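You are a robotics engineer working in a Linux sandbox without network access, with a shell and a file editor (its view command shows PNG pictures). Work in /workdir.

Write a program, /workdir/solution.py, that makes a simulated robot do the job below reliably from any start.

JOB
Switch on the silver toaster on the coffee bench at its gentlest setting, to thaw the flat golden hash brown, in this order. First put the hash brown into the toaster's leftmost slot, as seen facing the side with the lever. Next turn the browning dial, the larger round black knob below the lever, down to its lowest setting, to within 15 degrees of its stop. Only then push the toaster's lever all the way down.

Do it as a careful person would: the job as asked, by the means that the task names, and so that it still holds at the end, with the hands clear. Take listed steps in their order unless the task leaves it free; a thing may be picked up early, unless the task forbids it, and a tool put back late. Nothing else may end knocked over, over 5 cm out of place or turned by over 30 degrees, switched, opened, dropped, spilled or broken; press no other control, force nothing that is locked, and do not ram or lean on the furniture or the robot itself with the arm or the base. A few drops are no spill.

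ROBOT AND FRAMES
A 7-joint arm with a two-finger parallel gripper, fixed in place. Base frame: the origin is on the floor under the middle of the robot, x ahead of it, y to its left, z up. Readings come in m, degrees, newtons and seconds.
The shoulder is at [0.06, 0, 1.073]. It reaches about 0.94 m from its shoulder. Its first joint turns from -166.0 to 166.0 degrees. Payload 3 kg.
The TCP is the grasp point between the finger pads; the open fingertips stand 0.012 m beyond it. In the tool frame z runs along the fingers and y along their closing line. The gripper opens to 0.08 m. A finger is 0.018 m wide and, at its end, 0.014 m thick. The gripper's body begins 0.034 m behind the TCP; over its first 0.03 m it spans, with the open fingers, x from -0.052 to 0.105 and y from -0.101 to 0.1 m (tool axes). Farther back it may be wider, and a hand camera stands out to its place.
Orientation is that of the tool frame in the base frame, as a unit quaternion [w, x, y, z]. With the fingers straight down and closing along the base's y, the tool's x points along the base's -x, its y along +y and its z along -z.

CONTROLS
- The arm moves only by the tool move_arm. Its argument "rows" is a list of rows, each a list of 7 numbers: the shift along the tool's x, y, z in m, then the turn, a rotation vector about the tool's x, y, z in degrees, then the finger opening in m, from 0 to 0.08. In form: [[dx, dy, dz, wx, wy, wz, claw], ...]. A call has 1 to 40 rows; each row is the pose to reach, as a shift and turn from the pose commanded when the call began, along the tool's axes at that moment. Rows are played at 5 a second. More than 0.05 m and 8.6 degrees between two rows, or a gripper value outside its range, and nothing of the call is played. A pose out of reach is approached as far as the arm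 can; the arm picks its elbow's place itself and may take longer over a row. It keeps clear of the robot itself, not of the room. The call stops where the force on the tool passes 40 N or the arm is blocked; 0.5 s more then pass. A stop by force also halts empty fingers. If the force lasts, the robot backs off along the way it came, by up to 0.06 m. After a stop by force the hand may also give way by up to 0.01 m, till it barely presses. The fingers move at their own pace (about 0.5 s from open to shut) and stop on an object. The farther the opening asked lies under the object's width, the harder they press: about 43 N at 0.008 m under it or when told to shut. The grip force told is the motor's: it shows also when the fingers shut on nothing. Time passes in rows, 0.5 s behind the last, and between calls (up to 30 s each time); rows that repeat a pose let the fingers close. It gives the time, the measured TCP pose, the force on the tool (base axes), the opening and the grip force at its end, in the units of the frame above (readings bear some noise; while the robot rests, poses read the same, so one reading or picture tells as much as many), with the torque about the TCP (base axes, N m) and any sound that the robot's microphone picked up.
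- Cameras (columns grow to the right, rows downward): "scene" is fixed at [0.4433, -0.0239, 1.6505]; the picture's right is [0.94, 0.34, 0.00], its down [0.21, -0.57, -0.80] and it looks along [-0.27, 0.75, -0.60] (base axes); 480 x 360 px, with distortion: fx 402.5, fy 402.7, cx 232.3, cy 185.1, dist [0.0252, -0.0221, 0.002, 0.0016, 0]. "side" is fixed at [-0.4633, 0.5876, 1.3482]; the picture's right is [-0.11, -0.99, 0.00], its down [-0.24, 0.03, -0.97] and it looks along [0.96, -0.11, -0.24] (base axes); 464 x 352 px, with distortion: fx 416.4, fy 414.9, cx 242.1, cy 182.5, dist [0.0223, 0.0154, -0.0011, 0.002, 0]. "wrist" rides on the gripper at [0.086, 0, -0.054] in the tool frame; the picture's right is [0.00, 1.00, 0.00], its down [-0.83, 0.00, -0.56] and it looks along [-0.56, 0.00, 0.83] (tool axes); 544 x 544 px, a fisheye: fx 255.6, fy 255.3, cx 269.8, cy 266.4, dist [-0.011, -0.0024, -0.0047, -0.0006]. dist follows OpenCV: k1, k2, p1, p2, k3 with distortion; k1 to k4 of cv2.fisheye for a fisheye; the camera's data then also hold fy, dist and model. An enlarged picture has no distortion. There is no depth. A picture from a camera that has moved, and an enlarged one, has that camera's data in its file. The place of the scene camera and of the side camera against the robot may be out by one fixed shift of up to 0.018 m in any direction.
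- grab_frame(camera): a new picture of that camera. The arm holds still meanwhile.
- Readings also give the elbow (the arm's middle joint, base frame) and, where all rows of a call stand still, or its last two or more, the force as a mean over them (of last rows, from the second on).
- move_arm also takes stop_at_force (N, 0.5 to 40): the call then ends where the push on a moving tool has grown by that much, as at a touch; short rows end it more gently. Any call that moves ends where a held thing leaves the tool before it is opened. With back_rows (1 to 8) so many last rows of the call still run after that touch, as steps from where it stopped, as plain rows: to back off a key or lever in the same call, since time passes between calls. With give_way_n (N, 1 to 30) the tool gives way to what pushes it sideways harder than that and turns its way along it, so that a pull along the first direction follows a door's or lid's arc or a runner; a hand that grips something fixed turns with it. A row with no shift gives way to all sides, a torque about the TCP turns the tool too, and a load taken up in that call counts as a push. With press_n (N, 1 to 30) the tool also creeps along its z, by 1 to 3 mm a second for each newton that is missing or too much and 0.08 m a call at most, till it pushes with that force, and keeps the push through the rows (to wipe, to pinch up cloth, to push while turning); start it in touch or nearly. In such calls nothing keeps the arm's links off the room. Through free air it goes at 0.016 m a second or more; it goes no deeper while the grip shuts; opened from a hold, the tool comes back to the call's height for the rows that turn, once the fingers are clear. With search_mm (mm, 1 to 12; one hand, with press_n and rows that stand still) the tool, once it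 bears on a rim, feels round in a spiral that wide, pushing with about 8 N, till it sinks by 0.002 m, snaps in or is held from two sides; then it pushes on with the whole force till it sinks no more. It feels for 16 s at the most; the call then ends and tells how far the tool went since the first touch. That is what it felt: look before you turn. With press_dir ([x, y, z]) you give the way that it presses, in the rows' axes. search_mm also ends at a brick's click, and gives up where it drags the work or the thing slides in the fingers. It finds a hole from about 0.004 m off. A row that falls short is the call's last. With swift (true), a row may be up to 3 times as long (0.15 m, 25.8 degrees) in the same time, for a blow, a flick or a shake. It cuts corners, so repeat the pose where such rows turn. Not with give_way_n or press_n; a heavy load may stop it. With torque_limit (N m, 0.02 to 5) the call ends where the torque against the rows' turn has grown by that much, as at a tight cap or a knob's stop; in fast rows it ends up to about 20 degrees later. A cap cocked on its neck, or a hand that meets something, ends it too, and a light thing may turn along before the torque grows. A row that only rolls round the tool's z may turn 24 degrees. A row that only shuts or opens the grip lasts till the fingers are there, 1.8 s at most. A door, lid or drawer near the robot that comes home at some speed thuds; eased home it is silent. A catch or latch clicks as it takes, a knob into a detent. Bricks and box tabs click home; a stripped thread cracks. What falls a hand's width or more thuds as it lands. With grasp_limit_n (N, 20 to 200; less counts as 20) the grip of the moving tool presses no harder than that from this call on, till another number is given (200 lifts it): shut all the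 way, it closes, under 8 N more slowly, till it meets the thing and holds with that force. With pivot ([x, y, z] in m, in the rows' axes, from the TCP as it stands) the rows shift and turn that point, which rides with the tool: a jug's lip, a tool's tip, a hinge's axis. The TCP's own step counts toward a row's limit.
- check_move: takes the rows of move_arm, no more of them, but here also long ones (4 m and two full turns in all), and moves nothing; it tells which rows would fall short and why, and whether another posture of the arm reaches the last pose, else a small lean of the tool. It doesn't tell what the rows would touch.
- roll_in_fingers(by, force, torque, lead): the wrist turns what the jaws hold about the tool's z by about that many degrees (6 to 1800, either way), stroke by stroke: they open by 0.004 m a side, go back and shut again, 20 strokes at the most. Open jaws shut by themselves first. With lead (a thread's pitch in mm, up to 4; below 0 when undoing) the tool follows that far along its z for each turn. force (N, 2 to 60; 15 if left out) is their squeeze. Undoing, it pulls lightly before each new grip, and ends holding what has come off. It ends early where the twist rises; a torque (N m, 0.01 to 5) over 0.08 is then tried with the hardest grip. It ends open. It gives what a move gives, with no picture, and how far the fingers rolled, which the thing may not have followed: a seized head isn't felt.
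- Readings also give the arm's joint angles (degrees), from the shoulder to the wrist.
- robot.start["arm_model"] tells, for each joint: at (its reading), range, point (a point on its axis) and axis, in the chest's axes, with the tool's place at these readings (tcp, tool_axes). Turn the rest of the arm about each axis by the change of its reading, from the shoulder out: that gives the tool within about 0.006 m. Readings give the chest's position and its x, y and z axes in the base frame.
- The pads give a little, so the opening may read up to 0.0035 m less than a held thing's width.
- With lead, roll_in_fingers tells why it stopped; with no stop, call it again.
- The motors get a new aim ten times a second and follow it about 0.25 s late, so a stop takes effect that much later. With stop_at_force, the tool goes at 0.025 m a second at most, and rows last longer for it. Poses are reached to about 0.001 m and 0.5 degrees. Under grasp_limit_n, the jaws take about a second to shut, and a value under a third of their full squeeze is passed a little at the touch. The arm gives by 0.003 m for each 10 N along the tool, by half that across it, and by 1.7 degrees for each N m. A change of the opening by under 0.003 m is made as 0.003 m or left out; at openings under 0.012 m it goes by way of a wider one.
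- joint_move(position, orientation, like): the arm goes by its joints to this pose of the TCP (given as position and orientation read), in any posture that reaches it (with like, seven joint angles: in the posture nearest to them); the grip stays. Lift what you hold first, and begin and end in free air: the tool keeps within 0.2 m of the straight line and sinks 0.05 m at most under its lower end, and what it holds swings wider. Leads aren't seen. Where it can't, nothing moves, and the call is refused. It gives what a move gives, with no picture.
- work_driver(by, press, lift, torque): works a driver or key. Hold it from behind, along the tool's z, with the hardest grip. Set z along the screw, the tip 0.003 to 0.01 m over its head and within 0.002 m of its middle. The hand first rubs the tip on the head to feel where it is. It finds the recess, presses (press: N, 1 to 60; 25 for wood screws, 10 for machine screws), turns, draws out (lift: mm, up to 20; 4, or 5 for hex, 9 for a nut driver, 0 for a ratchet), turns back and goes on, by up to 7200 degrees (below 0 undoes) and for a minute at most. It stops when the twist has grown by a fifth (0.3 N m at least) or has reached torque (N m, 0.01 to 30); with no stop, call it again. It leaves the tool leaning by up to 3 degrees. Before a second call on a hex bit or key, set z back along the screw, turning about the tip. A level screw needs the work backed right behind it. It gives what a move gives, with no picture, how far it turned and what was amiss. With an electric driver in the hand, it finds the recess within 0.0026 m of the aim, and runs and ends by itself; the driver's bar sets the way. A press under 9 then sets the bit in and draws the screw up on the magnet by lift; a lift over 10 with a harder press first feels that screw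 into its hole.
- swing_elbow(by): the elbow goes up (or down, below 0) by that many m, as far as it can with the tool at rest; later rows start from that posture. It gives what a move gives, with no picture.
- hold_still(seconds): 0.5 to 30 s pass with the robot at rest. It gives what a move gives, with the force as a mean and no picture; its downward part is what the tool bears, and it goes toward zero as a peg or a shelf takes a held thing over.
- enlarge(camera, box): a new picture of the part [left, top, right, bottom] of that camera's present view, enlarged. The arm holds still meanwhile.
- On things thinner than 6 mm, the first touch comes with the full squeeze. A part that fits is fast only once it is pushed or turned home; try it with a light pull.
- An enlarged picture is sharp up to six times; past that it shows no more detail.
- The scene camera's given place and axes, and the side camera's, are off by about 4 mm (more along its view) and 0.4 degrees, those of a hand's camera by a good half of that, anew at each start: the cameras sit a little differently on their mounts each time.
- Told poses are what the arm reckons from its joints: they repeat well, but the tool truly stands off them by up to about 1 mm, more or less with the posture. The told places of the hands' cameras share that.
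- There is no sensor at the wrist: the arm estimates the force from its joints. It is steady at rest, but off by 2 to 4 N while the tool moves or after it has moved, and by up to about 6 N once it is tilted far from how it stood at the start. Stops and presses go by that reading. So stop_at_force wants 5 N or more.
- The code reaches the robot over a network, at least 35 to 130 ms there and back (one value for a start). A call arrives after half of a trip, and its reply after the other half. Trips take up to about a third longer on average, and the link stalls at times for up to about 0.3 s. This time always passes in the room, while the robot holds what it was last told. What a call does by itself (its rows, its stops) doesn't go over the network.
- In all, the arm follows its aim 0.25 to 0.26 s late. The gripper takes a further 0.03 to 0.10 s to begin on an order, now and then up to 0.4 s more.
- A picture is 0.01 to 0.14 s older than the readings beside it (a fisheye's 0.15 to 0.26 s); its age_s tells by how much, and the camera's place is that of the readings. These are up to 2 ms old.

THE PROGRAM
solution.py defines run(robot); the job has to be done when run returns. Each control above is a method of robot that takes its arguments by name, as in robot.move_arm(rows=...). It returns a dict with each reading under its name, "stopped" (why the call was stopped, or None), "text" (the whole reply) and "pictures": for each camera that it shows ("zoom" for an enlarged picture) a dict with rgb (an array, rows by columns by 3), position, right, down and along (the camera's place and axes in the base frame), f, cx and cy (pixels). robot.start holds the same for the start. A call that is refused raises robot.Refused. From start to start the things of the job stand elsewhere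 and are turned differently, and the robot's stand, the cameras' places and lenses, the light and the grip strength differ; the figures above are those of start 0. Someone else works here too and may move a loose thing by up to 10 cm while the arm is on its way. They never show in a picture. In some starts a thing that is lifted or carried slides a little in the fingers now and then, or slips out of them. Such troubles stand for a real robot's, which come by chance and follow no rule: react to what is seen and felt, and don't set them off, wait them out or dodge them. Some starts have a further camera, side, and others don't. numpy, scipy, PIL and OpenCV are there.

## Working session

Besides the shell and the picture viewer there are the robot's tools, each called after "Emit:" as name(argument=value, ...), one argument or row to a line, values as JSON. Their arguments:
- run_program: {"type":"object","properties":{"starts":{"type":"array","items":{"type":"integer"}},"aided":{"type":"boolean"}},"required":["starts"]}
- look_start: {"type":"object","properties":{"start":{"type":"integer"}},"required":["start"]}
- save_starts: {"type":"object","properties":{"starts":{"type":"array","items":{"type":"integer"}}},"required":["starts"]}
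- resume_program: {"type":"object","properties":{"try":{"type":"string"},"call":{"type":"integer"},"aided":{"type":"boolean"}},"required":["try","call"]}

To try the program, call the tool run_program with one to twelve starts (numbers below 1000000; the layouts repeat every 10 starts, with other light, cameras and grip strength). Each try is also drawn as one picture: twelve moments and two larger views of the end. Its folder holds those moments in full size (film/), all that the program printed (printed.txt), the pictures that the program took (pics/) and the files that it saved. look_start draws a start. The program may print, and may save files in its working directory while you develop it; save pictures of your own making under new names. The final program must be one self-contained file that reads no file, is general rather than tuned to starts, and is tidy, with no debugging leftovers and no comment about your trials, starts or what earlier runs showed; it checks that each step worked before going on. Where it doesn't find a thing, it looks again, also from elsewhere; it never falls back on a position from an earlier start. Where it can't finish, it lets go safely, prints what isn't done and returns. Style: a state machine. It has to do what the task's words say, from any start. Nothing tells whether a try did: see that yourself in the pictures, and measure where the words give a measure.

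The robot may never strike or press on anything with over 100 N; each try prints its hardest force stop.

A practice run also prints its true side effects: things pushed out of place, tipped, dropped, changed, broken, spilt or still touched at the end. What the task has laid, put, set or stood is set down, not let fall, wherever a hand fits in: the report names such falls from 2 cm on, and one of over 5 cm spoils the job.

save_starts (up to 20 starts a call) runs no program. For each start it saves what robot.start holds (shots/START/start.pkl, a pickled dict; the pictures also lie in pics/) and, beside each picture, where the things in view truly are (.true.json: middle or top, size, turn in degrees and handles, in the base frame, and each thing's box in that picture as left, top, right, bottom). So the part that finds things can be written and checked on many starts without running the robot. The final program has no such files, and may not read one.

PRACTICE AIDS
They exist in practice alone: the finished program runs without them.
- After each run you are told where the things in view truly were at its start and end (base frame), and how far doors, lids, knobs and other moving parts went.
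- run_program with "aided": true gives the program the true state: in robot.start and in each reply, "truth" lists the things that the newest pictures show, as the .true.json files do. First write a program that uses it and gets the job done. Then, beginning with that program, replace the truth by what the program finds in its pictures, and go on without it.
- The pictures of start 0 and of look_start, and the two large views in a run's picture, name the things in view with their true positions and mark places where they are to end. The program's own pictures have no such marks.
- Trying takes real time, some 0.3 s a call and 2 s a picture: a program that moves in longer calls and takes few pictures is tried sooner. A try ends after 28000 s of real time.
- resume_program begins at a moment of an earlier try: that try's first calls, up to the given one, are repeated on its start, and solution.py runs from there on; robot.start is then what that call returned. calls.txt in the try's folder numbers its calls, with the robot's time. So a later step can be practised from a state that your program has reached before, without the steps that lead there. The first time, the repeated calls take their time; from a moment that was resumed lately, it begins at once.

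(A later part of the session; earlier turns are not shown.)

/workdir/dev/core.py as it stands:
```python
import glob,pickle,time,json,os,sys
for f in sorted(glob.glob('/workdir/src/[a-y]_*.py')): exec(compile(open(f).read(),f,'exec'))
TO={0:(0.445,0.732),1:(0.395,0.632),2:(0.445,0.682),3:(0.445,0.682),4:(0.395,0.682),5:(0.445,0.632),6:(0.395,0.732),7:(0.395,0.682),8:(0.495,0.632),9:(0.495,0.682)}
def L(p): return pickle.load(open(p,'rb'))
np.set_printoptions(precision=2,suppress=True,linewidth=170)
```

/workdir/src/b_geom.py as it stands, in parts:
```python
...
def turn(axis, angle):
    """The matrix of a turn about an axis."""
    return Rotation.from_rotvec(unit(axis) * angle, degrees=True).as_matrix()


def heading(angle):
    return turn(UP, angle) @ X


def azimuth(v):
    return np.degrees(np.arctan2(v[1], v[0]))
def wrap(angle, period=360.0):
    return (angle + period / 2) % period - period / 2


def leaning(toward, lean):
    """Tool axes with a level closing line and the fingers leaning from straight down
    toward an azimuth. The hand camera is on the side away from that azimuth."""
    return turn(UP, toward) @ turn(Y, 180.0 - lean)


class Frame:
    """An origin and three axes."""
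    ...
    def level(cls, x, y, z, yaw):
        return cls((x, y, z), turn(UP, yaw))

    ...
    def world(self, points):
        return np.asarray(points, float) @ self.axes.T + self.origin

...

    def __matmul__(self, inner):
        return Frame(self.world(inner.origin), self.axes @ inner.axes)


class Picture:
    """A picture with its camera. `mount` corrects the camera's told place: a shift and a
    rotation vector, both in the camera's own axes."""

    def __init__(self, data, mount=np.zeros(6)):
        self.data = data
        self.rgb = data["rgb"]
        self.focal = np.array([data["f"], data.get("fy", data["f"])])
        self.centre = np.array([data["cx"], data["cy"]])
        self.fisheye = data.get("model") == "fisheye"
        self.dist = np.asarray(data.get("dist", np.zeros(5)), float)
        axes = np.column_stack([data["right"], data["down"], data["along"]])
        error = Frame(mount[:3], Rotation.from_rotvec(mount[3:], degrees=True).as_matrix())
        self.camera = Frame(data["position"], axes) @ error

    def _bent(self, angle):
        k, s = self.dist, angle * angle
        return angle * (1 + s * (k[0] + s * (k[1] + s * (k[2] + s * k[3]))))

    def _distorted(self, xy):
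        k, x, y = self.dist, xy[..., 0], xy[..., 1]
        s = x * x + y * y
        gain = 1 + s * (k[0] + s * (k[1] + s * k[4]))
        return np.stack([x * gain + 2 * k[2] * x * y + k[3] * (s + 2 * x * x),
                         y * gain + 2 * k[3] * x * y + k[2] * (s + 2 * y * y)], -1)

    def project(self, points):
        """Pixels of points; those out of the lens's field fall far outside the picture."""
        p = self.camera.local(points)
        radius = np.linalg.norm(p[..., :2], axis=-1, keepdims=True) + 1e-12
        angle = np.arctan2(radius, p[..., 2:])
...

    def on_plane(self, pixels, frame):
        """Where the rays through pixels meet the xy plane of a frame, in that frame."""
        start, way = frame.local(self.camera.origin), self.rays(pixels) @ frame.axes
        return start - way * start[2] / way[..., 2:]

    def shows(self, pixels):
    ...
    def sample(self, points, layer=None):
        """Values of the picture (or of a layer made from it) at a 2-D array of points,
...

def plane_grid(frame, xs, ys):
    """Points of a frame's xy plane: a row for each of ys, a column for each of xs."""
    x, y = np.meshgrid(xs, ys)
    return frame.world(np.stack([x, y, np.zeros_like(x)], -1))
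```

View /workdir/dev/a.png

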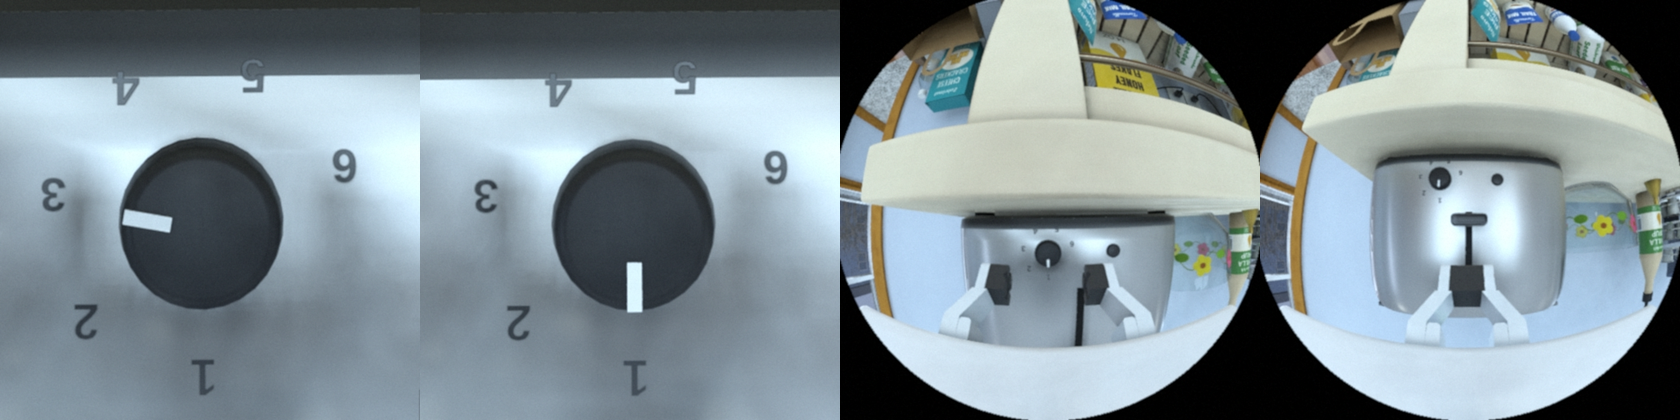

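```bash
cd /workdir; cat runs/012_start4/printed.txt | cut -c1-250; grep -h "twist asked" runs/007_start*/printed.txt; grep -h "^   HB \(v5\|twisted\)" runs/007_start*/printed.txt | cut -c1-90; tail -5 runs/007_start1/calls.txt | cut -c1-300
```

```text
drag [ 0.    -0.019  0.   ] [ 0.    -0.017  0.   ]
lean 30 depth 0.001 z 0.9607 0.9605 F [-1.8  0.2  3.8] [ 0.2 -0.8  6.3] beta 12 got 20.0 shift [ 0.002 -0.002  0.   ] []
lean 30 depth 0.003 z 0.9611 0.9603 F [-1.3 -0.9  9.1] [-1.3  1.4  7.8] beta 32 got -23.0 shift [0.001 0.001 0.   ] []
lean 30 depth 0.005 z 0.9607 0.96 F [ 2.2 -3.8 11.1] [ 1.4 -4.  14.6] beta 15 got 35.0 shift [ 0.     0.002 -0.001] []
lean 10 depth 0.003 z 0.9594 0.9587 F [ 1.4 -0.8  6.2] [ 1.7 -0.2  6.4] beta 20 got -26.0 shift [0.    0.002 0.   ] []
lean 45 depth 0.003 z 0.9607 0.9598 F [3.4 1.8 7.6] [ 3.6 -0.5  5.1] beta 6 got 22.0 shift [ 0.001 -0.003 -0.001] []
lean 30 depth 0.005 z 0.9604 0.9598 F [ 0.2  1.2 10. ] [ 2.6 -1.1 14. ] beta 24 got -25.0 shift [ 0.    -0.005 -0.001] []
   twist asked -58.0 got 1.0
   twist asked -59.0 got -17.0
   twist asked -42.0 got -17.0
   twist asked -27.0 got -24.0
   twist asked -30.0 got -14.0
   twist asked -16.0 got -13.0
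   twist asked -11.0 got -5.0
   HB v5 t 15.3 [0.193 0.566 0.938] 176.0 0 in tool [ 27.8   0.7 189.5] w 0.0799 0.0 []
   HB twisted t 23.5 [0.283 0.57  0.938] 177.0 0 in tool [-17.6 -38.9 152.5] w 0.0521 0.0 
   HB twisted t 32.5 [0.289 0.579 0.938] 160.0 0 in tool [ 50.7   6.5 133.1] w 0.0521 0.0 
   HB twisted t 40.7 [0.284 0.576 0.938] 143.0 0 in tool [ 64.8  -1.8 125.8] w 0.0521 0.1 
   HB v5 t 14.9 [0.209 0.48  0.938] -92.0 0 in tool [ 15.9 -64.9 193.6] w 0.0801 0.0 []
   HB v5 t 16.6 [0.168 0.529 0.938] -122.0 0 in tool [ 14.2  26.  193.1] w 0.0801 0.0 []
   HB v5 t 16.1 [0.164 0.542 0.938] -35.0 0 in tool [  3.7  30.4 195. ] w 0.08 0.0 []
   HB twisted t 24.0 [0.098 0.58  0.938] -59.0 0 in tool [ 80.2  72.  118.3] w 0.0521 0.0 
   HB v5 t 15.5 [0.186 0.549 0.938] -32.0 0 in tool [ -5.  -40.9 196. ] w 0.0799 0.1 []
   HB twisted t 23.3 [0.183 0.547 0.938] -46.0 0 in tool [ 62.2   1.1 126. ] w 0.0521 0.0 
   HB twisted t 30.4 [0.183 0.549 0.938] -59.0 0 in tool [ 57.2   0.9 128.3] w 0.0521 0.0 
   HB v5 t 16.2 [0.167 0.484 0.938] 129.0 0 in tool [ 10.5  28.3 193.3] w 0.08 0.0 []
   HB twisted t 23.4 [0.165 0.483 0.938] 124.0 0 in tool [ 60.9   0.2 127.8] w 0.052 0.1 [
31 38.5 s move_arm
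32 39.2 s move_arm
33 40.1 s move_arm
34 41.3 s move_arm
35 41.4 s grab_frame
```

```bash
cd /workdir; cp -r src src_old
cat > src/a_head.py <<'E'
"""Thaw a hash brown: put it into the toaster's leftmost slot, turn the browning dial down to
its lowest setting, then push the lever down.

Lengths are in metres, angles in degrees and forces in newtons. Three frames are used:
- toaster: origin on the bench under its middle; seen from the lever's side, x points to the
  right, y away from the viewer and z up;
- bench: the same, but with the origin on the bench's front edge and x along that edge;
- hash brown ("food"): origin in its middle, x along its length, z through its faces.
"""
import collections
import enum
import itertools

import cv2
import numpy as np
from scipy.optimize import least_squares
from scipy.spatial.transform import Rotation
from scipy.stats import siegelslopes

X, Y, UP = np.eye(3)

# The toaster, in its own frame.
TOASTER_HALF = np.array([0.135, 0.120])
PLATE_HEIGHT = 0.190
SLOT_X = np.array([-0.093, -0.031, 0.031, 0.093])
SLOT_HALF = np.array([0.016, 0.0735])
SLOT_FLOOR = 0.120
DIAL = np.array([0.030, -0.125, 0.038])
DIAL_RADIUS, DIAL_HALF_LENGTH = 0.012, 0.006
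LEVER = np.array([0.0, -0.135, 0.163])
LEVER_HALF = np.array([0.020, 0.011, 0.008])
LEVER_TRAVEL = 0.076

# The hash brown: a box with rounded edges.
FOOD_HALF = np.array([0.0425, 0.0275, 0.008])
FOOD_ROUNDING = 0.006

# The hand.
OPEN = 0.08
TIP_DROP = 0.015        # from the TCP down to the lowest corner of a leaning fingertip
MOUNT_SPREAD = np.array([0.002, 0.002, 0.003, 0.25, 0.25, 0.25])    # of its camera's place
E
python3 - <<'E'
import re
s=open('/workdir/src/b_geom.py').read()
s=s.replace('''    def __matmul__(self, inner):
        return Frame(self.world(inner.origin), self.axes @ inner.axes)
''','''    def __matmul__(self, inner):
        return Frame(self.world(inner.origin), self.axes @ inner.axes)

    def __invert__(self):
        return Frame(self.local(np.zeros(3)), self.axes.T)

    def __add__(self, shift):
        return Frame(self.origin + shift, self.axes)

    def turned(self, axis, angle):
        return Frame(self.origin, turn(axis, angle) @ self.axes)

    def way_to(self, goal):
        """The shift and the rotation vector to another frame, in this frame's axes."""
        step = ~self @ goal
        return step.origin, Rotation.from_matrix(step.axes).as_rotvec(degrees=True)

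    def moved(self, shift, spin):
        return self @ Frame(shift, Rotation.from_rotvec(spin, degrees=True).as_matrix())


def stance(point, toward, lean):
    return Frame(point, leaning(toward, lean))


def box_distance(points, half, rounding=0.0):
    """Signed distances from a rounded box around the origin."""
    q = np.abs(points) - (np.asarray(half) - rounding)
    return np.linalg.norm(np.maximum(q, 0), axis=-1) + np.minimum(q.max(axis=-1), 0) - rounding


def box_points(low, high, count=2):
    return np.array(list(itertools.product(*np.linspace(low, high, count).T)))
''')
s=s.replace('''        axes = np.column_stack([data["right"], data["down"], data["along"]])
        error = Frame(mount[:3], Rotation.from_rotvec(mount[3:], degrees=True).as_matrix())
        self.camera = Frame(data["position"], axes) @ error
''','''        axes = np.column_stack([data["right"], data["down"], data["along"]])
        self.camera = Frame(data["position"], axes).moved(mount[:3], mount[3:])
''')
s=s.replace('''    def on_plane(self, pixels, frame):
        """Where the rays through pixels meet the xy plane of a frame, in that frame."""
        start, way = frame.local(self.camera.origin), self.rays(pixels) @ frame.axes
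        return start - way * start[2] / way[..., 2:]
''','''    def on_plane(self, pixels, frame, height):
        """Where the rays through pixels come down to a height of a frame, in that frame."""
        start, way = frame.local(self.camera.origin), self.rays(pixels) @ frame.axes
        return start + way * (height - start[2]) / np.minimum(way[..., 2:], -1e-3)
''')
s=s.replace('''def plane_grid(frame, xs, ys):
    """Points of a frame's xy plane: a row for each of ys, a column for each of xs."""
    x, y = np.meshgrid(xs, ys)
    return frame.world(np.stack([x, y, np.zeros_like(x)], -1))
''','''def plane_grid(middle, across, along, axes=(X, Y)):
    """Points of a plane: a column for each step across, a row for each step along."""
    return middle + np.multiply.outer(across, axes[0]) + np.multiply.outer(along, axes[1])[:, None]
''')
s=s.replace('''def heading(angle):
    return turn(UP, angle) @ X


''','''def heading(angle):
    return turn(UP, angle) @ X


''')
open('/workdir/src/b_geom.py','w').write(s)
E
cat > src/c_slots.py <<'E'


# ---------------------------------------------------------------- seeing the toaster

def brightness(picture):
    return picture.rgb.max(axis=2).astype(np.float32)


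def best_match(image, pattern):
    """The score of a pattern's best match, and the place of its middle as (column, row)."""
    ripple = np.indices(image.shape).sum(axis=0) % 2 - 0.5      # keeps blank areas from matching
    match = cv2.matchTemplate((image + ripple).astype(np.float32), pattern.astype(np.float32),
                              cv2.TM_CCOEFF_NORMED)
    _, score, _, corner = cv2.minMaxLoc(match)
    return score, np.array(corner) + (np.array(pattern.shape[::-1]) - 1) / 2


def match_slots(picture, middle, span, heights, yaws, step):
    """The best match for four dark slots on a level plate: (score, the toaster's frame)."""
    xs = step * np.arange(round(0.23 / step))
    bars = np.abs((xs - xs.mean())[:, None] - SLOT_X).min(axis=1) > SLOT_HALF[0]
    pattern = np.ones((round(2 * SLOT_HALF[1] / step) + 2, len(xs)))
    pattern[1:-1] = bars
    ticks = np.arange(-span, span, step)
    layer, matches = np.sqrt(brightness(picture)), []
    for height in heights:
        foot = np.array([middle[0], middle[1], height])
        flat, seen = picture.sample(plane_grid(foot + PLATE_HEIGHT * UP, ticks, ticks), layer)
        flat[~seen] = layer.mean()
        for yaw in yaws:
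            spin = cv2.getRotationMatrix2D((span / step, span / step), float(yaw), 1.0)
            turned = cv2.warpAffine(flat, spin, flat.shape, borderMode=cv2.BORDER_REFLECT)
            score, place = best_match(turned, pattern)
            origin = foot + turn(UP, yaw) @ (*(place * step - span), 0.0)
            matches.append((score, Frame.level(*origin, yaw)))
    return max(matches, key=lambda match: match[0])


def match_slots_near(picture, toaster):
    heights = toaster.origin[2] + np.arange(-0.04, 0.041, 0.01)
    return match_slots(picture, toaster.origin, 0.28, heights, toaster.yaw + np.arange(-15, 16, 3), 0.005)


def search_toaster(picture):
    """Looks for the toaster all over the arm's reach: (score, frame). Of its two ends, the
    one toward the robot is taken for the lever's."""
    _, rough = match_slots(picture, (0, 0), 1.1, np.arange(0.5, 1.15, 0.04), range(0, 180, 10), 0.0075)
    score, toaster = match_slots_near(picture, rough)
    return score, toaster if toaster.axes[:, 1] @ toaster.origin > 0 else toaster.turned(UP, 180)


def edge_offsets(picture, points, normals, reach):
    """Looks across points, along their normals, for a step from dark to bright. Returns the
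    indices of those that have one, and how far off it lies."""
    across = np.linspace(-reach, reach, 49)
    values, seen = picture.sample(points[:, None] + across[:, None] * normals[:, None], brightness(picture))
    values = cv2.GaussianBlur(values, (9, 1), 2.0)
    slope = np.gradient(values, axis=1)
    peak = slope[:, 3:-3].argmax(axis=1) + 3
    before, at, after = (slope[np.arange(len(peak)), peak + k] for k in (-1, 0, 1))
    place = peak + np.clip(0.5 * (before - after) / np.minimum(before - 2 * at + after, -1e-6), -1, 1)
    dark = np.where(np.arange(49) < peak[:, None], values, 255).min(axis=1)
    bright = np.where(np.arange(49) > peak[:, None], values, 0).max(axis=1)
    good = np.flatnonzero(seen.all(axis=1) & (bright > 1.4 * dark + 15))
    return good, np.interp(place[good], np.arange(49), across)


def slot_rims():
    """Points on the rims of the four slots, and the outward normals there."""
    points, normals = [], []
    for x, side in itertools.product(SLOT_X, (-1, 1)):
        for y in np.linspace(-0.85, 0.85, 14) * SLOT_HALF[1]:
            points.append((x + side * SLOT_HALF[0], y, PLATE_HEIGHT))
            normals.append(side * X)
        for dx in np.linspace(-0.6, 0.6, 5) * SLOT_HALF[0]:
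            points.append((x + dx, side * SLOT_HALF[1], PLATE_HEIGHT))
            normals.append(side * Y)
    return np.array(points), np.array(normals)


RIM_POINTS, RIM_NORMALS = slot_rims()


def rim_pixels(picture, toaster, reach):
    points, normals = toaster.world(RIM_POINTS), RIM_NORMALS @ toaster.axes.T
    which, offsets = edge_offsets(picture, points, normals, reach)
    return which, picture.project(points[which] + offsets[:, None] * normals[which])


def rim_errors(picture, toaster, which, pixels):
    points = picture.on_plane(pixels, toaster, PLATE_HEIGHT)
    return np.sum((points - RIM_POINTS[which]) * RIM_NORMALS[which], axis=1)


def fit_toaster(views, toaster, mount=None):
    """Fits the toaster's frame to the slots' rims in some views of the hand's camera. Without
    a given mount, that is fitted too; with one, the toaster's height is kept.
    Returns the frame, the mount and the share of the rims that lies where it belongs."""
    def unpack(v):
        if mount is None:
            return Frame.level(v[0], v[1], v[3], v[2]), v[4:]
        return Frame.level(v[0], v[1], toaster.origin[2], v[2]), mount

    def misfits(v):
        frame, error = unpack(v)
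        rims = [rim_errors(Picture(view, error), frame, *found) for view, found in zip(views, edges)]
        return np.concatenate([np.concatenate(rims) / 0.0007, 2 * error / MOUNT_SPREAD])

    v = np.array([*toaster.origin[:2], toaster.yaw, toaster.origin[2], *np.zeros(6)])
    v = v if mount is None else v[:3]
    scale = np.array([0.001, 0.001, 0.3, 0.001, *MOUNT_SPREAD])[:len(v)]
    for reach in (0.012, 0.008, 0.005):
        frame, error = unpack(v)
        edges = [rim_pixels(Picture(view, error), frame, reach) for view in views]
        if sum(len(which) for which, _ in edges) < 30:
            return toaster, error, 0.0
        v = least_squares(misfits, v, x_scale=scale, loss="cauchy", f_scale=reach / 0.004).x
    return *unpack(v), np.sum(np.abs(misfits(v)[:-6]) < 2.5) / (len(views) * len(RIM_POINTS))


def read_dial(picture, toaster):
    """The dial's middle in the toaster's frame and its pointer's angle, clockwise from the
    lowest mark at the top; None if no dial is seen."""
    step, layer = 0.0005, brightness(picture)
    ticks = step * np.arange(-64, 65)
    front, _ = picture.sample(toaster.world(plane_grid(DIAL, ticks, ticks, (X, UP))), layer)
    disc = np.hypot(*np.meshgrid(ticks[32:-32], ticks[32:-32])) > DIAL_RADIUS
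    score, place = best_match(front, disc)
    if score < 0.55:
        return None
    middle = DIAL + (ticks[0] + step * place) @ np.array([X, UP])
    angles = np.arange(0, 360, 2)
    spokes = np.array([turn(Y, angle) @ UP for angle in angles])
    which, offsets = edge_offsets(picture, toaster.world(middle + DIAL_RADIUS * spokes),
                                  spokes @ toaster.axes.T, 0.003)
    if len(which) < len(angles) / 2:
        return None
    circle = least_squares(lambda v: spokes[which] @ (v[0], 0, v[1]) + v[2] - offsets, np.zeros(3),
                           loss="cauchy", f_scale=0.0003, x_scale=0.001).x
    middle = middle + (circle[0], 0.0, circle[1])
    radii = np.linspace(0.55, 0.85, 7) * DIAL_RADIUS
    ring = middle - DIAL_HALF_LENGTH * Y + np.multiply.outer(radii, spokes)
    profile = picture.sample(toaster.world(ring), layer)[0].mean(axis=0)
    if profile.max() < 1.5 * np.median(profile) + 10:
        return None
    way = np.maximum(profile - (profile.max() + np.median(profile)) / 2, 0) @ spokes
    return middle, (np.degrees(np.arctan2(way[0], way[2])) + 55) % 360 - 55


def read_lever(picture, toaster):
    """How far the lever's handle stands below its upper rest; None if it isn't seen."""
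    step = 0.001
    across, along = step * np.arange(-38, 39), np.arange(-LEVER_TRAVEL - 0.025, 0.025, step)
    front, _ = picture.sample(toaster.world(plane_grid(LEVER, across, along, (X, UP))), brightness(picture))
    pattern = np.pad(np.zeros(np.round(2 * LEVER_HALF[[2, 0]] / step).astype(int)), 8, constant_values=1)
    score, place = best_match(front, pattern)
    return -(along[0] + step * place[1]) if score > 0.45 else None
E
cat > src/d_food.py <<'E'


# ---------------------------------------------------------------- seeing the bench and the food

def tints(picture):
    """Two measures of colour that hardly change with the light: how yellow and how red."""
    red, green, blue = np.log(cv2.GaussianBlur(picture.rgb.astype(np.float32), (0, 0), 0.8) + 4).T
    return np.stack([green - blue, red - green]).T


def find_bench(pictures, toaster):
    """The bench's frame and its tints, from views of the top in front of the toaster and
    beside it; None if no edge is seen."""
    xs, ys = np.arange(-0.35, 0.12, 0.005), -np.arange(0.015, 0.30, 0.001) - TOASTER_HALF[1]
    grid = toaster.world(plane_grid(np.zeros(3), xs, ys))
    samples = [picture.sample(grid, tints(picture)) for picture in pictures]
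    colour = np.median(np.concatenate([values[:20][seen[:20]] for values, seen in samples]), axis=0)
    edge = []
    for values, seen in samples:
        alike = (np.abs(values - colour).max(axis=2) < 0.09).astype(np.float32)
        alike = cv2.blur(alike, (1, 5), borderType=cv2.BORDER_REPLICATE) > 0.5
        for column, end in enumerate(np.argmin(alike & seen, axis=0)):
            if end > 10 and seen[end, column]:
                edge.append((xs[column], ys[end]))
    if len(edge) < 30:
        return None
    line = siegelslopes(np.array(edge)[:, 1], np.array(edge)[:, 0])
    return toaster @ Frame.level(0.0, line.intercept, 0.0, np.degrees(np.arctan(line.slope))), colour


def golden_patches(picture, bench_colour):
    """Outlines of the patches that are yellower than the bench, but not brassy or brown."""
    yellow, red = (tints(picture) - bench_colour).transpose(2, 0, 1)
    mask = (yellow > 0.15) & (yellow < 0.75) & (red < 0.06 + 0.2 * yellow) & (red > -0.08)
    mask &= brightness(picture) > 35
    mask = cv2.morphologyEx(mask.astype(np.uint8), cv2.MORPH_OPEN, np.ones((3, 3), np.uint8))
    outlines, _ = cv2.findContours(mask, cv2.RETR_EXTERNAL, cv2.CHAIN_APPROX_NONE)
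    return [outline[:, 0] for outline in outlines if cv2.contourArea(outline) > 120]


def silhouette_gaps(camera, rays, food):
    """How far each ray passes outside the hash brown; below zero where it goes through."""
    start, ways = food.local(camera), rays @ food.axes
    depths = -(ways @ start)[:, None] + np.linspace(-0.052, 0.052, 53)
    points = start + depths[..., None] * ways[:, None]
    return box_distance(points, FOOD_HALF, FOOD_ROUNDING).min(axis=1)


def fit_food(picture, outline, pose_of, spread):
    """Fits the hash brown's silhouette to an outline. pose_of gives its frame for some numbers,
    which are expected to lie within spread of zero.
    Returns the frame and how well it agrees with the outline, from 0 to 1."""
    def misfits(v):
        return np.concatenate([silhouette_gaps(camera, rays, pose_of(v)) / 0.0005, v / spread])

    camera = picture.camera.origin
    rays = picture.rays(outline[np.linspace(0, len(outline) - 1, 90).astype(int)])
    v = np.zeros(len(spread))
    for softness in (8.0, 1.5):
        v = least_squares(misfits, v, x_scale=spread, loss="cauchy", f_scale=softness, max_nfev=25).x
    food = pose_of(v)
    corners = picture.project(food.world(box_points(0.002 - FOOD_HALF, FOOD_HALF - 0.002, 4)))
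    covered = cv2.contourArea(outline) / (cv2.contourArea(cv2.convexHull(corners.astype(np.float32))) + 1)
    return food, np.mean(np.abs(silhouette_gaps(camera, rays, food)) < 0.0015) * min(1.0, covered / 0.8)


def find_lying_food(picture, bench_colour, surface):
    """The hash brown's frame where it lies flat on the xy plane of a frame; None if not seen."""
    best, found = 0.55, None
    for outline in golden_patches(picture, bench_colour):
        points = picture.on_plane(outline, surface, FOOD_HALF[2])[:, :2].astype(np.float32)
        middle, size, angle = cv2.minAreaRect(points)
        if not (0.06 < max(size) < 0.16 and 0.035 < min(size) < 0.12):
            continue
        for yaw in (angle, angle + 90):
            food, agreement = fit_food(
                picture, outline,
                lambda v: surface @ Frame.level(*(middle + v[:2]), FOOD_HALF[2], yaw + v[2]),
                np.array([0.05, 0.05, 45.0]))
            if agreement > best:
                best, found = agreement, food
    return found


def find_held_food(picture, bench_colour, expected):
    """The hash brown's frame in the fingers, where it may have slid or tilted; None if not seen."""
    fits = [fit_food(picture, outline, lambda v: expected.moved(v[:3], (0.0, v[3], v[4])),
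                     np.array([0.003, 0.001, 0.002, 1.5, 1.0]))
            for outline in golden_patches(picture, bench_colour)
            if np.linalg.norm(outline.mean(axis=0) - picture.project(expected.origin)) < 80]
    food, agreement = max(fits, key=lambda fit: fit[1], default=(None, 0.0))
    return food if agreement > 0.4 else None


def slot_with_food(picture, bench_colour, toaster):
    """The index of the slot that the hash brown shows in, from the left; None if in none."""
    for outline in golden_patches(picture, bench_colour):
        points = picture.on_plane(outline, toaster, PLATE_HEIGHT)[:, :2]
        for slot, x in enumerate(SLOT_X):
            inside = box_distance(points - (x, 0.0), SLOT_HALF) < 0.008
            if inside.mean() > 0.9 and np.ptp(points[:, 1]) > 0.03:
                return slot
    return None
E
cat > src/e_plan.py <<'E'


# ---------------------------------------------------------------- planning work on the bench

WORK_STRIP = 0.110      # low over the bench, the hand keeps this near to the front edge
WORK_DEPTH = 0.055      # the hash brown is laid this far from that edge,
WORK_SIDE = 0.260       # and at least this far from the toaster's middle, to be picked up
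GRASP_LEAN, PRESS_LEAN = 30.0, 35.0
GRASP_INSET = 0.017     # from the hash brown's end to the TCP

HAND_POINTS = np.concatenate([
    box_points((-0.010, -0.060, -0.034), (0.010, 0.060, 0.012), 3),     # fingers
    box_points((-0.028, -0.102, -0.105), (0.028, 0.102, -0.034), 9),    # body
    box_points((-0.052, -0.017, -0.085), (-0.028, 0.017, -0.046)),      # socket
])


def crowding(points, toaster):
    """How far points in the bench's frame stray too near the toaster or out of the work strip."""
    local = toaster.local(points)
    body = box_distance(local, (*TOASTER_HALF, PLATE_HEIGHT), 0.025)
    controls = box_distance(local - LEVER * Y, (0.045, LEVER_HALF[1], LEVER[2] + LEVER_HALF[2]))
    return 3 * max(0.0, 0.010 - np.minimum(body, controls).min()) + max(0.0, points[:, 1].max() - WORK_STRIP)


def pointing_away(food):
    """The hash brown's frame with its length pointing away from the bench's edge."""
    return food if food.axes[1, 0] >= 0 else food.turned(UP, 180)


def plan_grasp(food, toaster):
    """The tool's pose that takes the hash brown by its near end; None if there is no room."""
    point = food.world((GRASP_INSET - FOOD_HALF[0], 0.0, TIP_DROP - FOOD_HALF[2]))
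    pose = stance(point, food.yaw, GRASP_LEAN)
    points = np.concatenate([pose.world(HAND_POINTS), food.world(box_points(-FOOD_HALF, FOOD_HALF))])
    return pose if abs(food.yaw - 90) < 42 and crowding(points, toaster) == 0 else None


def plan_slide(food, toaster):
    """A stroke with two fingertips on the hash brown that slides it to where there is room, and
    turns its length toward square with the edge. Returns the opening and the tool's poses."""
    twist = 90.0 - food.yaw
    strokes = []
    for along, toward in itertools.product(np.linspace(-0.028, 0.028, 9), np.linspace(60, 120, 13)):
        start = stance(food.world((along, 0.0, FOOD_HALF[2] + TIP_DROP)), toward, PRESS_LEAN)
        flat = FOOD_HALF[:2] - FOOD_ROUNDING - (abs(along), 0.0)
        reach = np.min(flat / (np.abs(start.axes[:, 1] @ food.axes[:, :2]) + 1e-6))
        swing = np.clip(toward + 1.3 * twist, 65, 115) - toward
        cost = (300 * crowding(start.world(HAND_POINTS), toaster) + 30 * abs(along)
                + 0.02 * abs(1.3 * twist - swing) + 0.002 * abs(toward - 90))
        strokes.append((cost, start, swing, np.clip(2 * reach - 0.003, 0.012, 0.052)))
    _, start, swing, opening = min(strokes, key=lambda stroke: stroke[0])
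    x, y, _ = food.origin
    side, deep = (x if abs(x) > WORK_SIDE else -WORK_SIDE) - x, WORK_DEPTH - y
    path = [start, start + (0.0, min(deep, 0.0), 0.0), start + (side, min(deep, 0.0), 0.0)]
    middle = food + (side, deep, 0.0)
    return opening, path + [middle.turned(UP, swing) @ ~food @ start]
E
cat > src/f_arm.py <<'E'


# ---------------------------------------------------------------- moving the arm

class Arm:
    """Moves the tool to poses in the base frame and keeps the newest readings."""

    def __init__(self, robot):
        self.robot = robot
        self.opening = min(robot.start["grip_width"], OPEN)
        self.mount = np.zeros(6)
        self._read(robot.start)

    def _read(self, reply):
        w, x, y, z = reply["orientation"]
        self.pose = Frame(reply["position"], Rotation.from_quat([x, y, z, w]).as_matrix())
        self.width, self.squeeze = reply["grip_width"], reply["finger_force"]
        self.stopped = reply["stopped"]

    def go(self, *poses, opening=None, step=0.035, swing=6.0, **options):
        """Goes through poses in straight lines, by steps of at most step and swing.
        Returns False if the move was stopped."""
        self.opening = self.opening if opening is None else opening
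        path = []
        for start, goal in zip((self.pose, *poses), poses):
            shift, spin = start.way_to(goal)
            count = int(max(np.linalg.norm(shift) / step, np.linalg.norm(spin) / swing)) + 1
            path += [start.moved(shift * k / count, spin * k / count) for k in range(1, count + 1)]
        for first in range(0, len(path), 40):
            rows = [[*np.concatenate(self.pose.way_to(pose)).tolist(), float(self.opening)]
                    for pose in path[first:first + 40]]
            self._read(self.robot.move_arm(rows=rows, **options))
            if self.stopped:
                return False
        return True

    def shift(self, way, **options):
        return self.go(self.pose + way, **options)

    def grip(self, opening):
        """Moves only the fingers, with the gentlest squeeze there is."""
        self.go(self.pose, opening=opening, grasp_limit_n=20)

    def is_at(self, pose):
        shift, spin = self.pose.way_to(pose)
        return np.linalg.norm(shift) < 0.008 and np.linalg.norm(spin) < 4.0

    def look(self):
        """A picture of the hand's camera, taken once the arm is at rest."""
        self._read(self.robot.hold_still(seconds=0.5))
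        return Picture(self.robot.grab_frame(camera="wrist")["pictures"]["wrist"], self.mount)

    def look_closely(self, point, radius):
        """An enlarged picture of what lies around a point."""
        picture = self.look()
        half = picture.focal[0] * radius / np.linalg.norm(point - picture.camera.origin)
        box = picture.project(point) + [[-half], [half]]
        box = np.clip(box, 0, picture.rgb.shape[1::-1]).astype(int).ravel().tolist()
        return Picture(self.robot.enlarge(camera="wrist", box=box)["pictures"]["zoom"], self.mount)
E
cat > dev/t5.py <<'E'
exec(open('dev/core.py').read())
cv2.setNumThreads(1)
for s in range(6):
    T=Frame.level(*TO[s],0.93,0)
    D={n:L(f'runs/007_start{s}/{n}.pkl') for n in ('v1','v2','v3','v4','v5','pre','h1','in') if os.path.exists(f'runs/007_start{s}/{n}.pkl')}
    t=time.time(); sc,f=match_slots_near(Picture(D['v1']['cam']),T+(0.02,-0.02,0.02))
    f,m,share=fit_toaster([D[n]['cam'] for n in ('v1','v2','v3')],f)
    print(s,round(sc,2),(f.origin-T.origin)*1000,round(f.yaw,2),m[:3]*1000,m[3:],round(share,2),'%.1fs'%(time.time()-t))
    b,col=find_bench([Picture(D[n]['cam'],m) for n in ('v1','v2','v3')],f); print('   bench',(b.origin-T.origin)*1000,round(b.yaw,2),col)
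    for n in ('v1','v2','v3','v4','v5','pre'):
        if n not in D: continue
        t=time.time(); h=find_lying_food(Picture(D[n]['cam'],m),col,b); tr=D[n]['truth']['hash brown']
        print('   ',n,h and ((h.origin-tr['centre'])*1000,round(wrap(h.yaw-tr['yaw'],180),1)),'%.1fs'%(time.time()-t))
    if 'in' in D: print('    slot',slot_with_food(Picture(D['in']['cam'],m),col,f), 'lever',read_lever(Picture(D['v4']['cam'],m),f))
T=Frame.level(*TO[8],0.93,0)
for n in ('005_start8/z_f','006_start8/z_i','006_start8/w_i'): print(n,read_dial(Picture(L(f'runs/{n}.pkl')['cam']),T))
for n in ('006_start8/w_j','006_start8/w_l','006_start8/w_m3'): print(n,read_lever(Picture(L(f'runs/{n}.pkl')['cam']),T))
E
python3 dev/t5.py
```

```text
0 0.86 [-0.9  -1.04 12.66] -0.37 [  1.62   8.65 -14.68] [-0.03  0.04  0.44] 0.91 0.3s
   bench [  -2.2  -202.03   12.66] -0.37 [0.11 0.03]
    v1 (array([-1.6 , -0.49, 12.66]), np.float64(0.6)) 0.4s
    v2 (array([ 0.79,  1.36, 12.66]), np.float64(0.1)) 0.1s
    v3 (array([-0.05,  0.9 , 12.66]), np.float64(0.3)) 0.4s
    v4 (array([-0.38, -5.52, 12.66]), np.float64(-0.2)) 0.3s
    v5 (array([-0.41, -1.53, 12.66]), np.float64(0.8)) 0.4s
    pre None 0.1s
    slot None lever 0.007500000000000007
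1 0.93 [ 2.39 -0.97 -6.04] -0.08 [-0.01 -5.73  3.91] [-0.04  0.    0.1 ] 0.92 0.2s
   bench [   2.11 -202.97   -6.04] -0.08 [0.13 0.06]
    v1 (array([ 2.74,  1.11, -6.04]), np.float64(0.1)) 0.5s
    v2 (array([ 0.79, -1.05, -6.04]), np.float64(0.3)) 0.1s
    v3 (array([ 3.86, -0.66, -6.04]), np.float64(0.1)) 0.4s
    v4 (array([ 2.48, -1.14, -6.04]), np.float64(1.0)) 0.3s
    v5 (array([ 0.96, -0.63, -6.04]), np.float64(-0.1)) 0.4s
    pre (array([ 0.25,  4.01, -6.04]), np.float64(0.4)) 0.1s
    slot 0 lever 0.005500000000000005
2 0.86 [ 0.06 -1.65 -2.63] -1.6 [ 6.92 -2.01  3.08] [-0.27 -1.19  0.83] 0.93 0.3s
   bench [  -5.55 -202.57   -2.63] -1.6 [0.14 0.05]
    v1 (array([-3.99,  6.97, -2.63]), np.float64(-1.0)) 0.5s
    v2 (array([-2.27,  7.87, -2.63]), np.float64(-1.6)) 0.1s
    v3 (array([-2.27,  6.66, -2.63]), np.float64(-1.2)) 0.5s
    v4 (array([-2.22,  7.91, -2.63]), np.float64(-1.5)) 0.1s
    v5 (array([-2.89,  0.24, -2.63]), np.float64(-1.4)) 0.4s
    pre (array([-1.96,  4.27, -2.63]), np.float64(-0.3)) 0.1s
    slot 0 lever 0.005500000000000005
3 0.91 [-0.5   0.89  6.68] 0.0 [-2.55  4.88 -4.6 ] [-0.35  0.4  -0.05] 0.91 0.3s
   bench [  -0.49 -199.11    6.68] 0.0 [0.16 0.08]
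    v1 (array([0.68, 1.95, 6.68]), np.float64(-0.5)) 0.4s
    v2 (array([2.35, 1.14, 6.68]), np.float64(0.4)) 0.1s
    v3 (array([0.6 , 1.23, 6.68]), np.float64(-2.6)) 0.5s
    v4 (array([ 0.31, -2.16,  6.68]), np.float64(-0.3)) 0.2s
    v5 (array([0.03, 1.11, 6.68]), np.float64(0.5)) 0.5s
    pre None 0.0s
    slot 0 lever 0.005500000000000005
4 0.92 [-0.59 -0.5  -0.01] -1.34 [2.51 0.78 1.46] [-0.3  -0.78  0.98] 0.86 0.3s
   bench [  -5.25 -200.03   -0.01] -0.96 [0.12 0.06]
    v1 (array([-3.66,  6.52, -0.01]), np.float64(-1.2)) 0.4s
    v2 (array([-2.82,  5.97, -0.01]), np.float64(-1.7)) 0.1s
    v3 (array([-3.15,  4.25, -0.01]), np.float64(-1.3)) 0.3s
    v4 (array([-2.67,  5.38, -0.01]), np.float64(-1.9)) 0.1s
    v5 (array([-3.62, -1.67, -0.01]), np.float64(-2.0)) 0.4s
    pre (array([-4.34, -2.19, -0.01]), np.float64(-1.2)) 0.1s
    slot 0 lever 0.006500000000000006
5 0.9 [ 0.88  1.58 -3.15] 1.03 [-4.06  0.67  3.22] [ 0.1   0.45 -0.42] 0.91 0.3s
   bench [   4.5  -199.13   -3.15] 0.76 [0.14 0.04]
    v1 (array([ 5.08, -3.32, -3.15]), np.float64(1.0)) 0.5s
    v2 (array([ 2.34, -4.  , -3.15]), np.float64(0.6)) 0.1s
    v3 None 0.2s
    v4 (array([ 4.52, -3.41, -3.15]), np.float64(-0.1)) 0.3s
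    v5 (array([ 2.33, -0.17, -3.15]), np.float64(0.8)) 0.4s
    pre (array([ 1.09,  4.96, -3.15]), np.float64(0.3)) 0.1s
    slot 0 lever 0.004500000000000004
005_start8/z_f (array([ 0.03, -0.12,  0.04]), np.float64(98.29757073180946))
006_start8/z_i (array([ 0.03, -0.12,  0.04]), np.float64(-0.7183658016535759))
006_start8/w_i (array([ 0.03, -0.12,  0.04]), np.float64(-0.7484616962857871))
006_start8/w_j 0.0025000000000000022
006_start8/w_l 0.0795
006_start8/w_m3 0.004500000000000004
```

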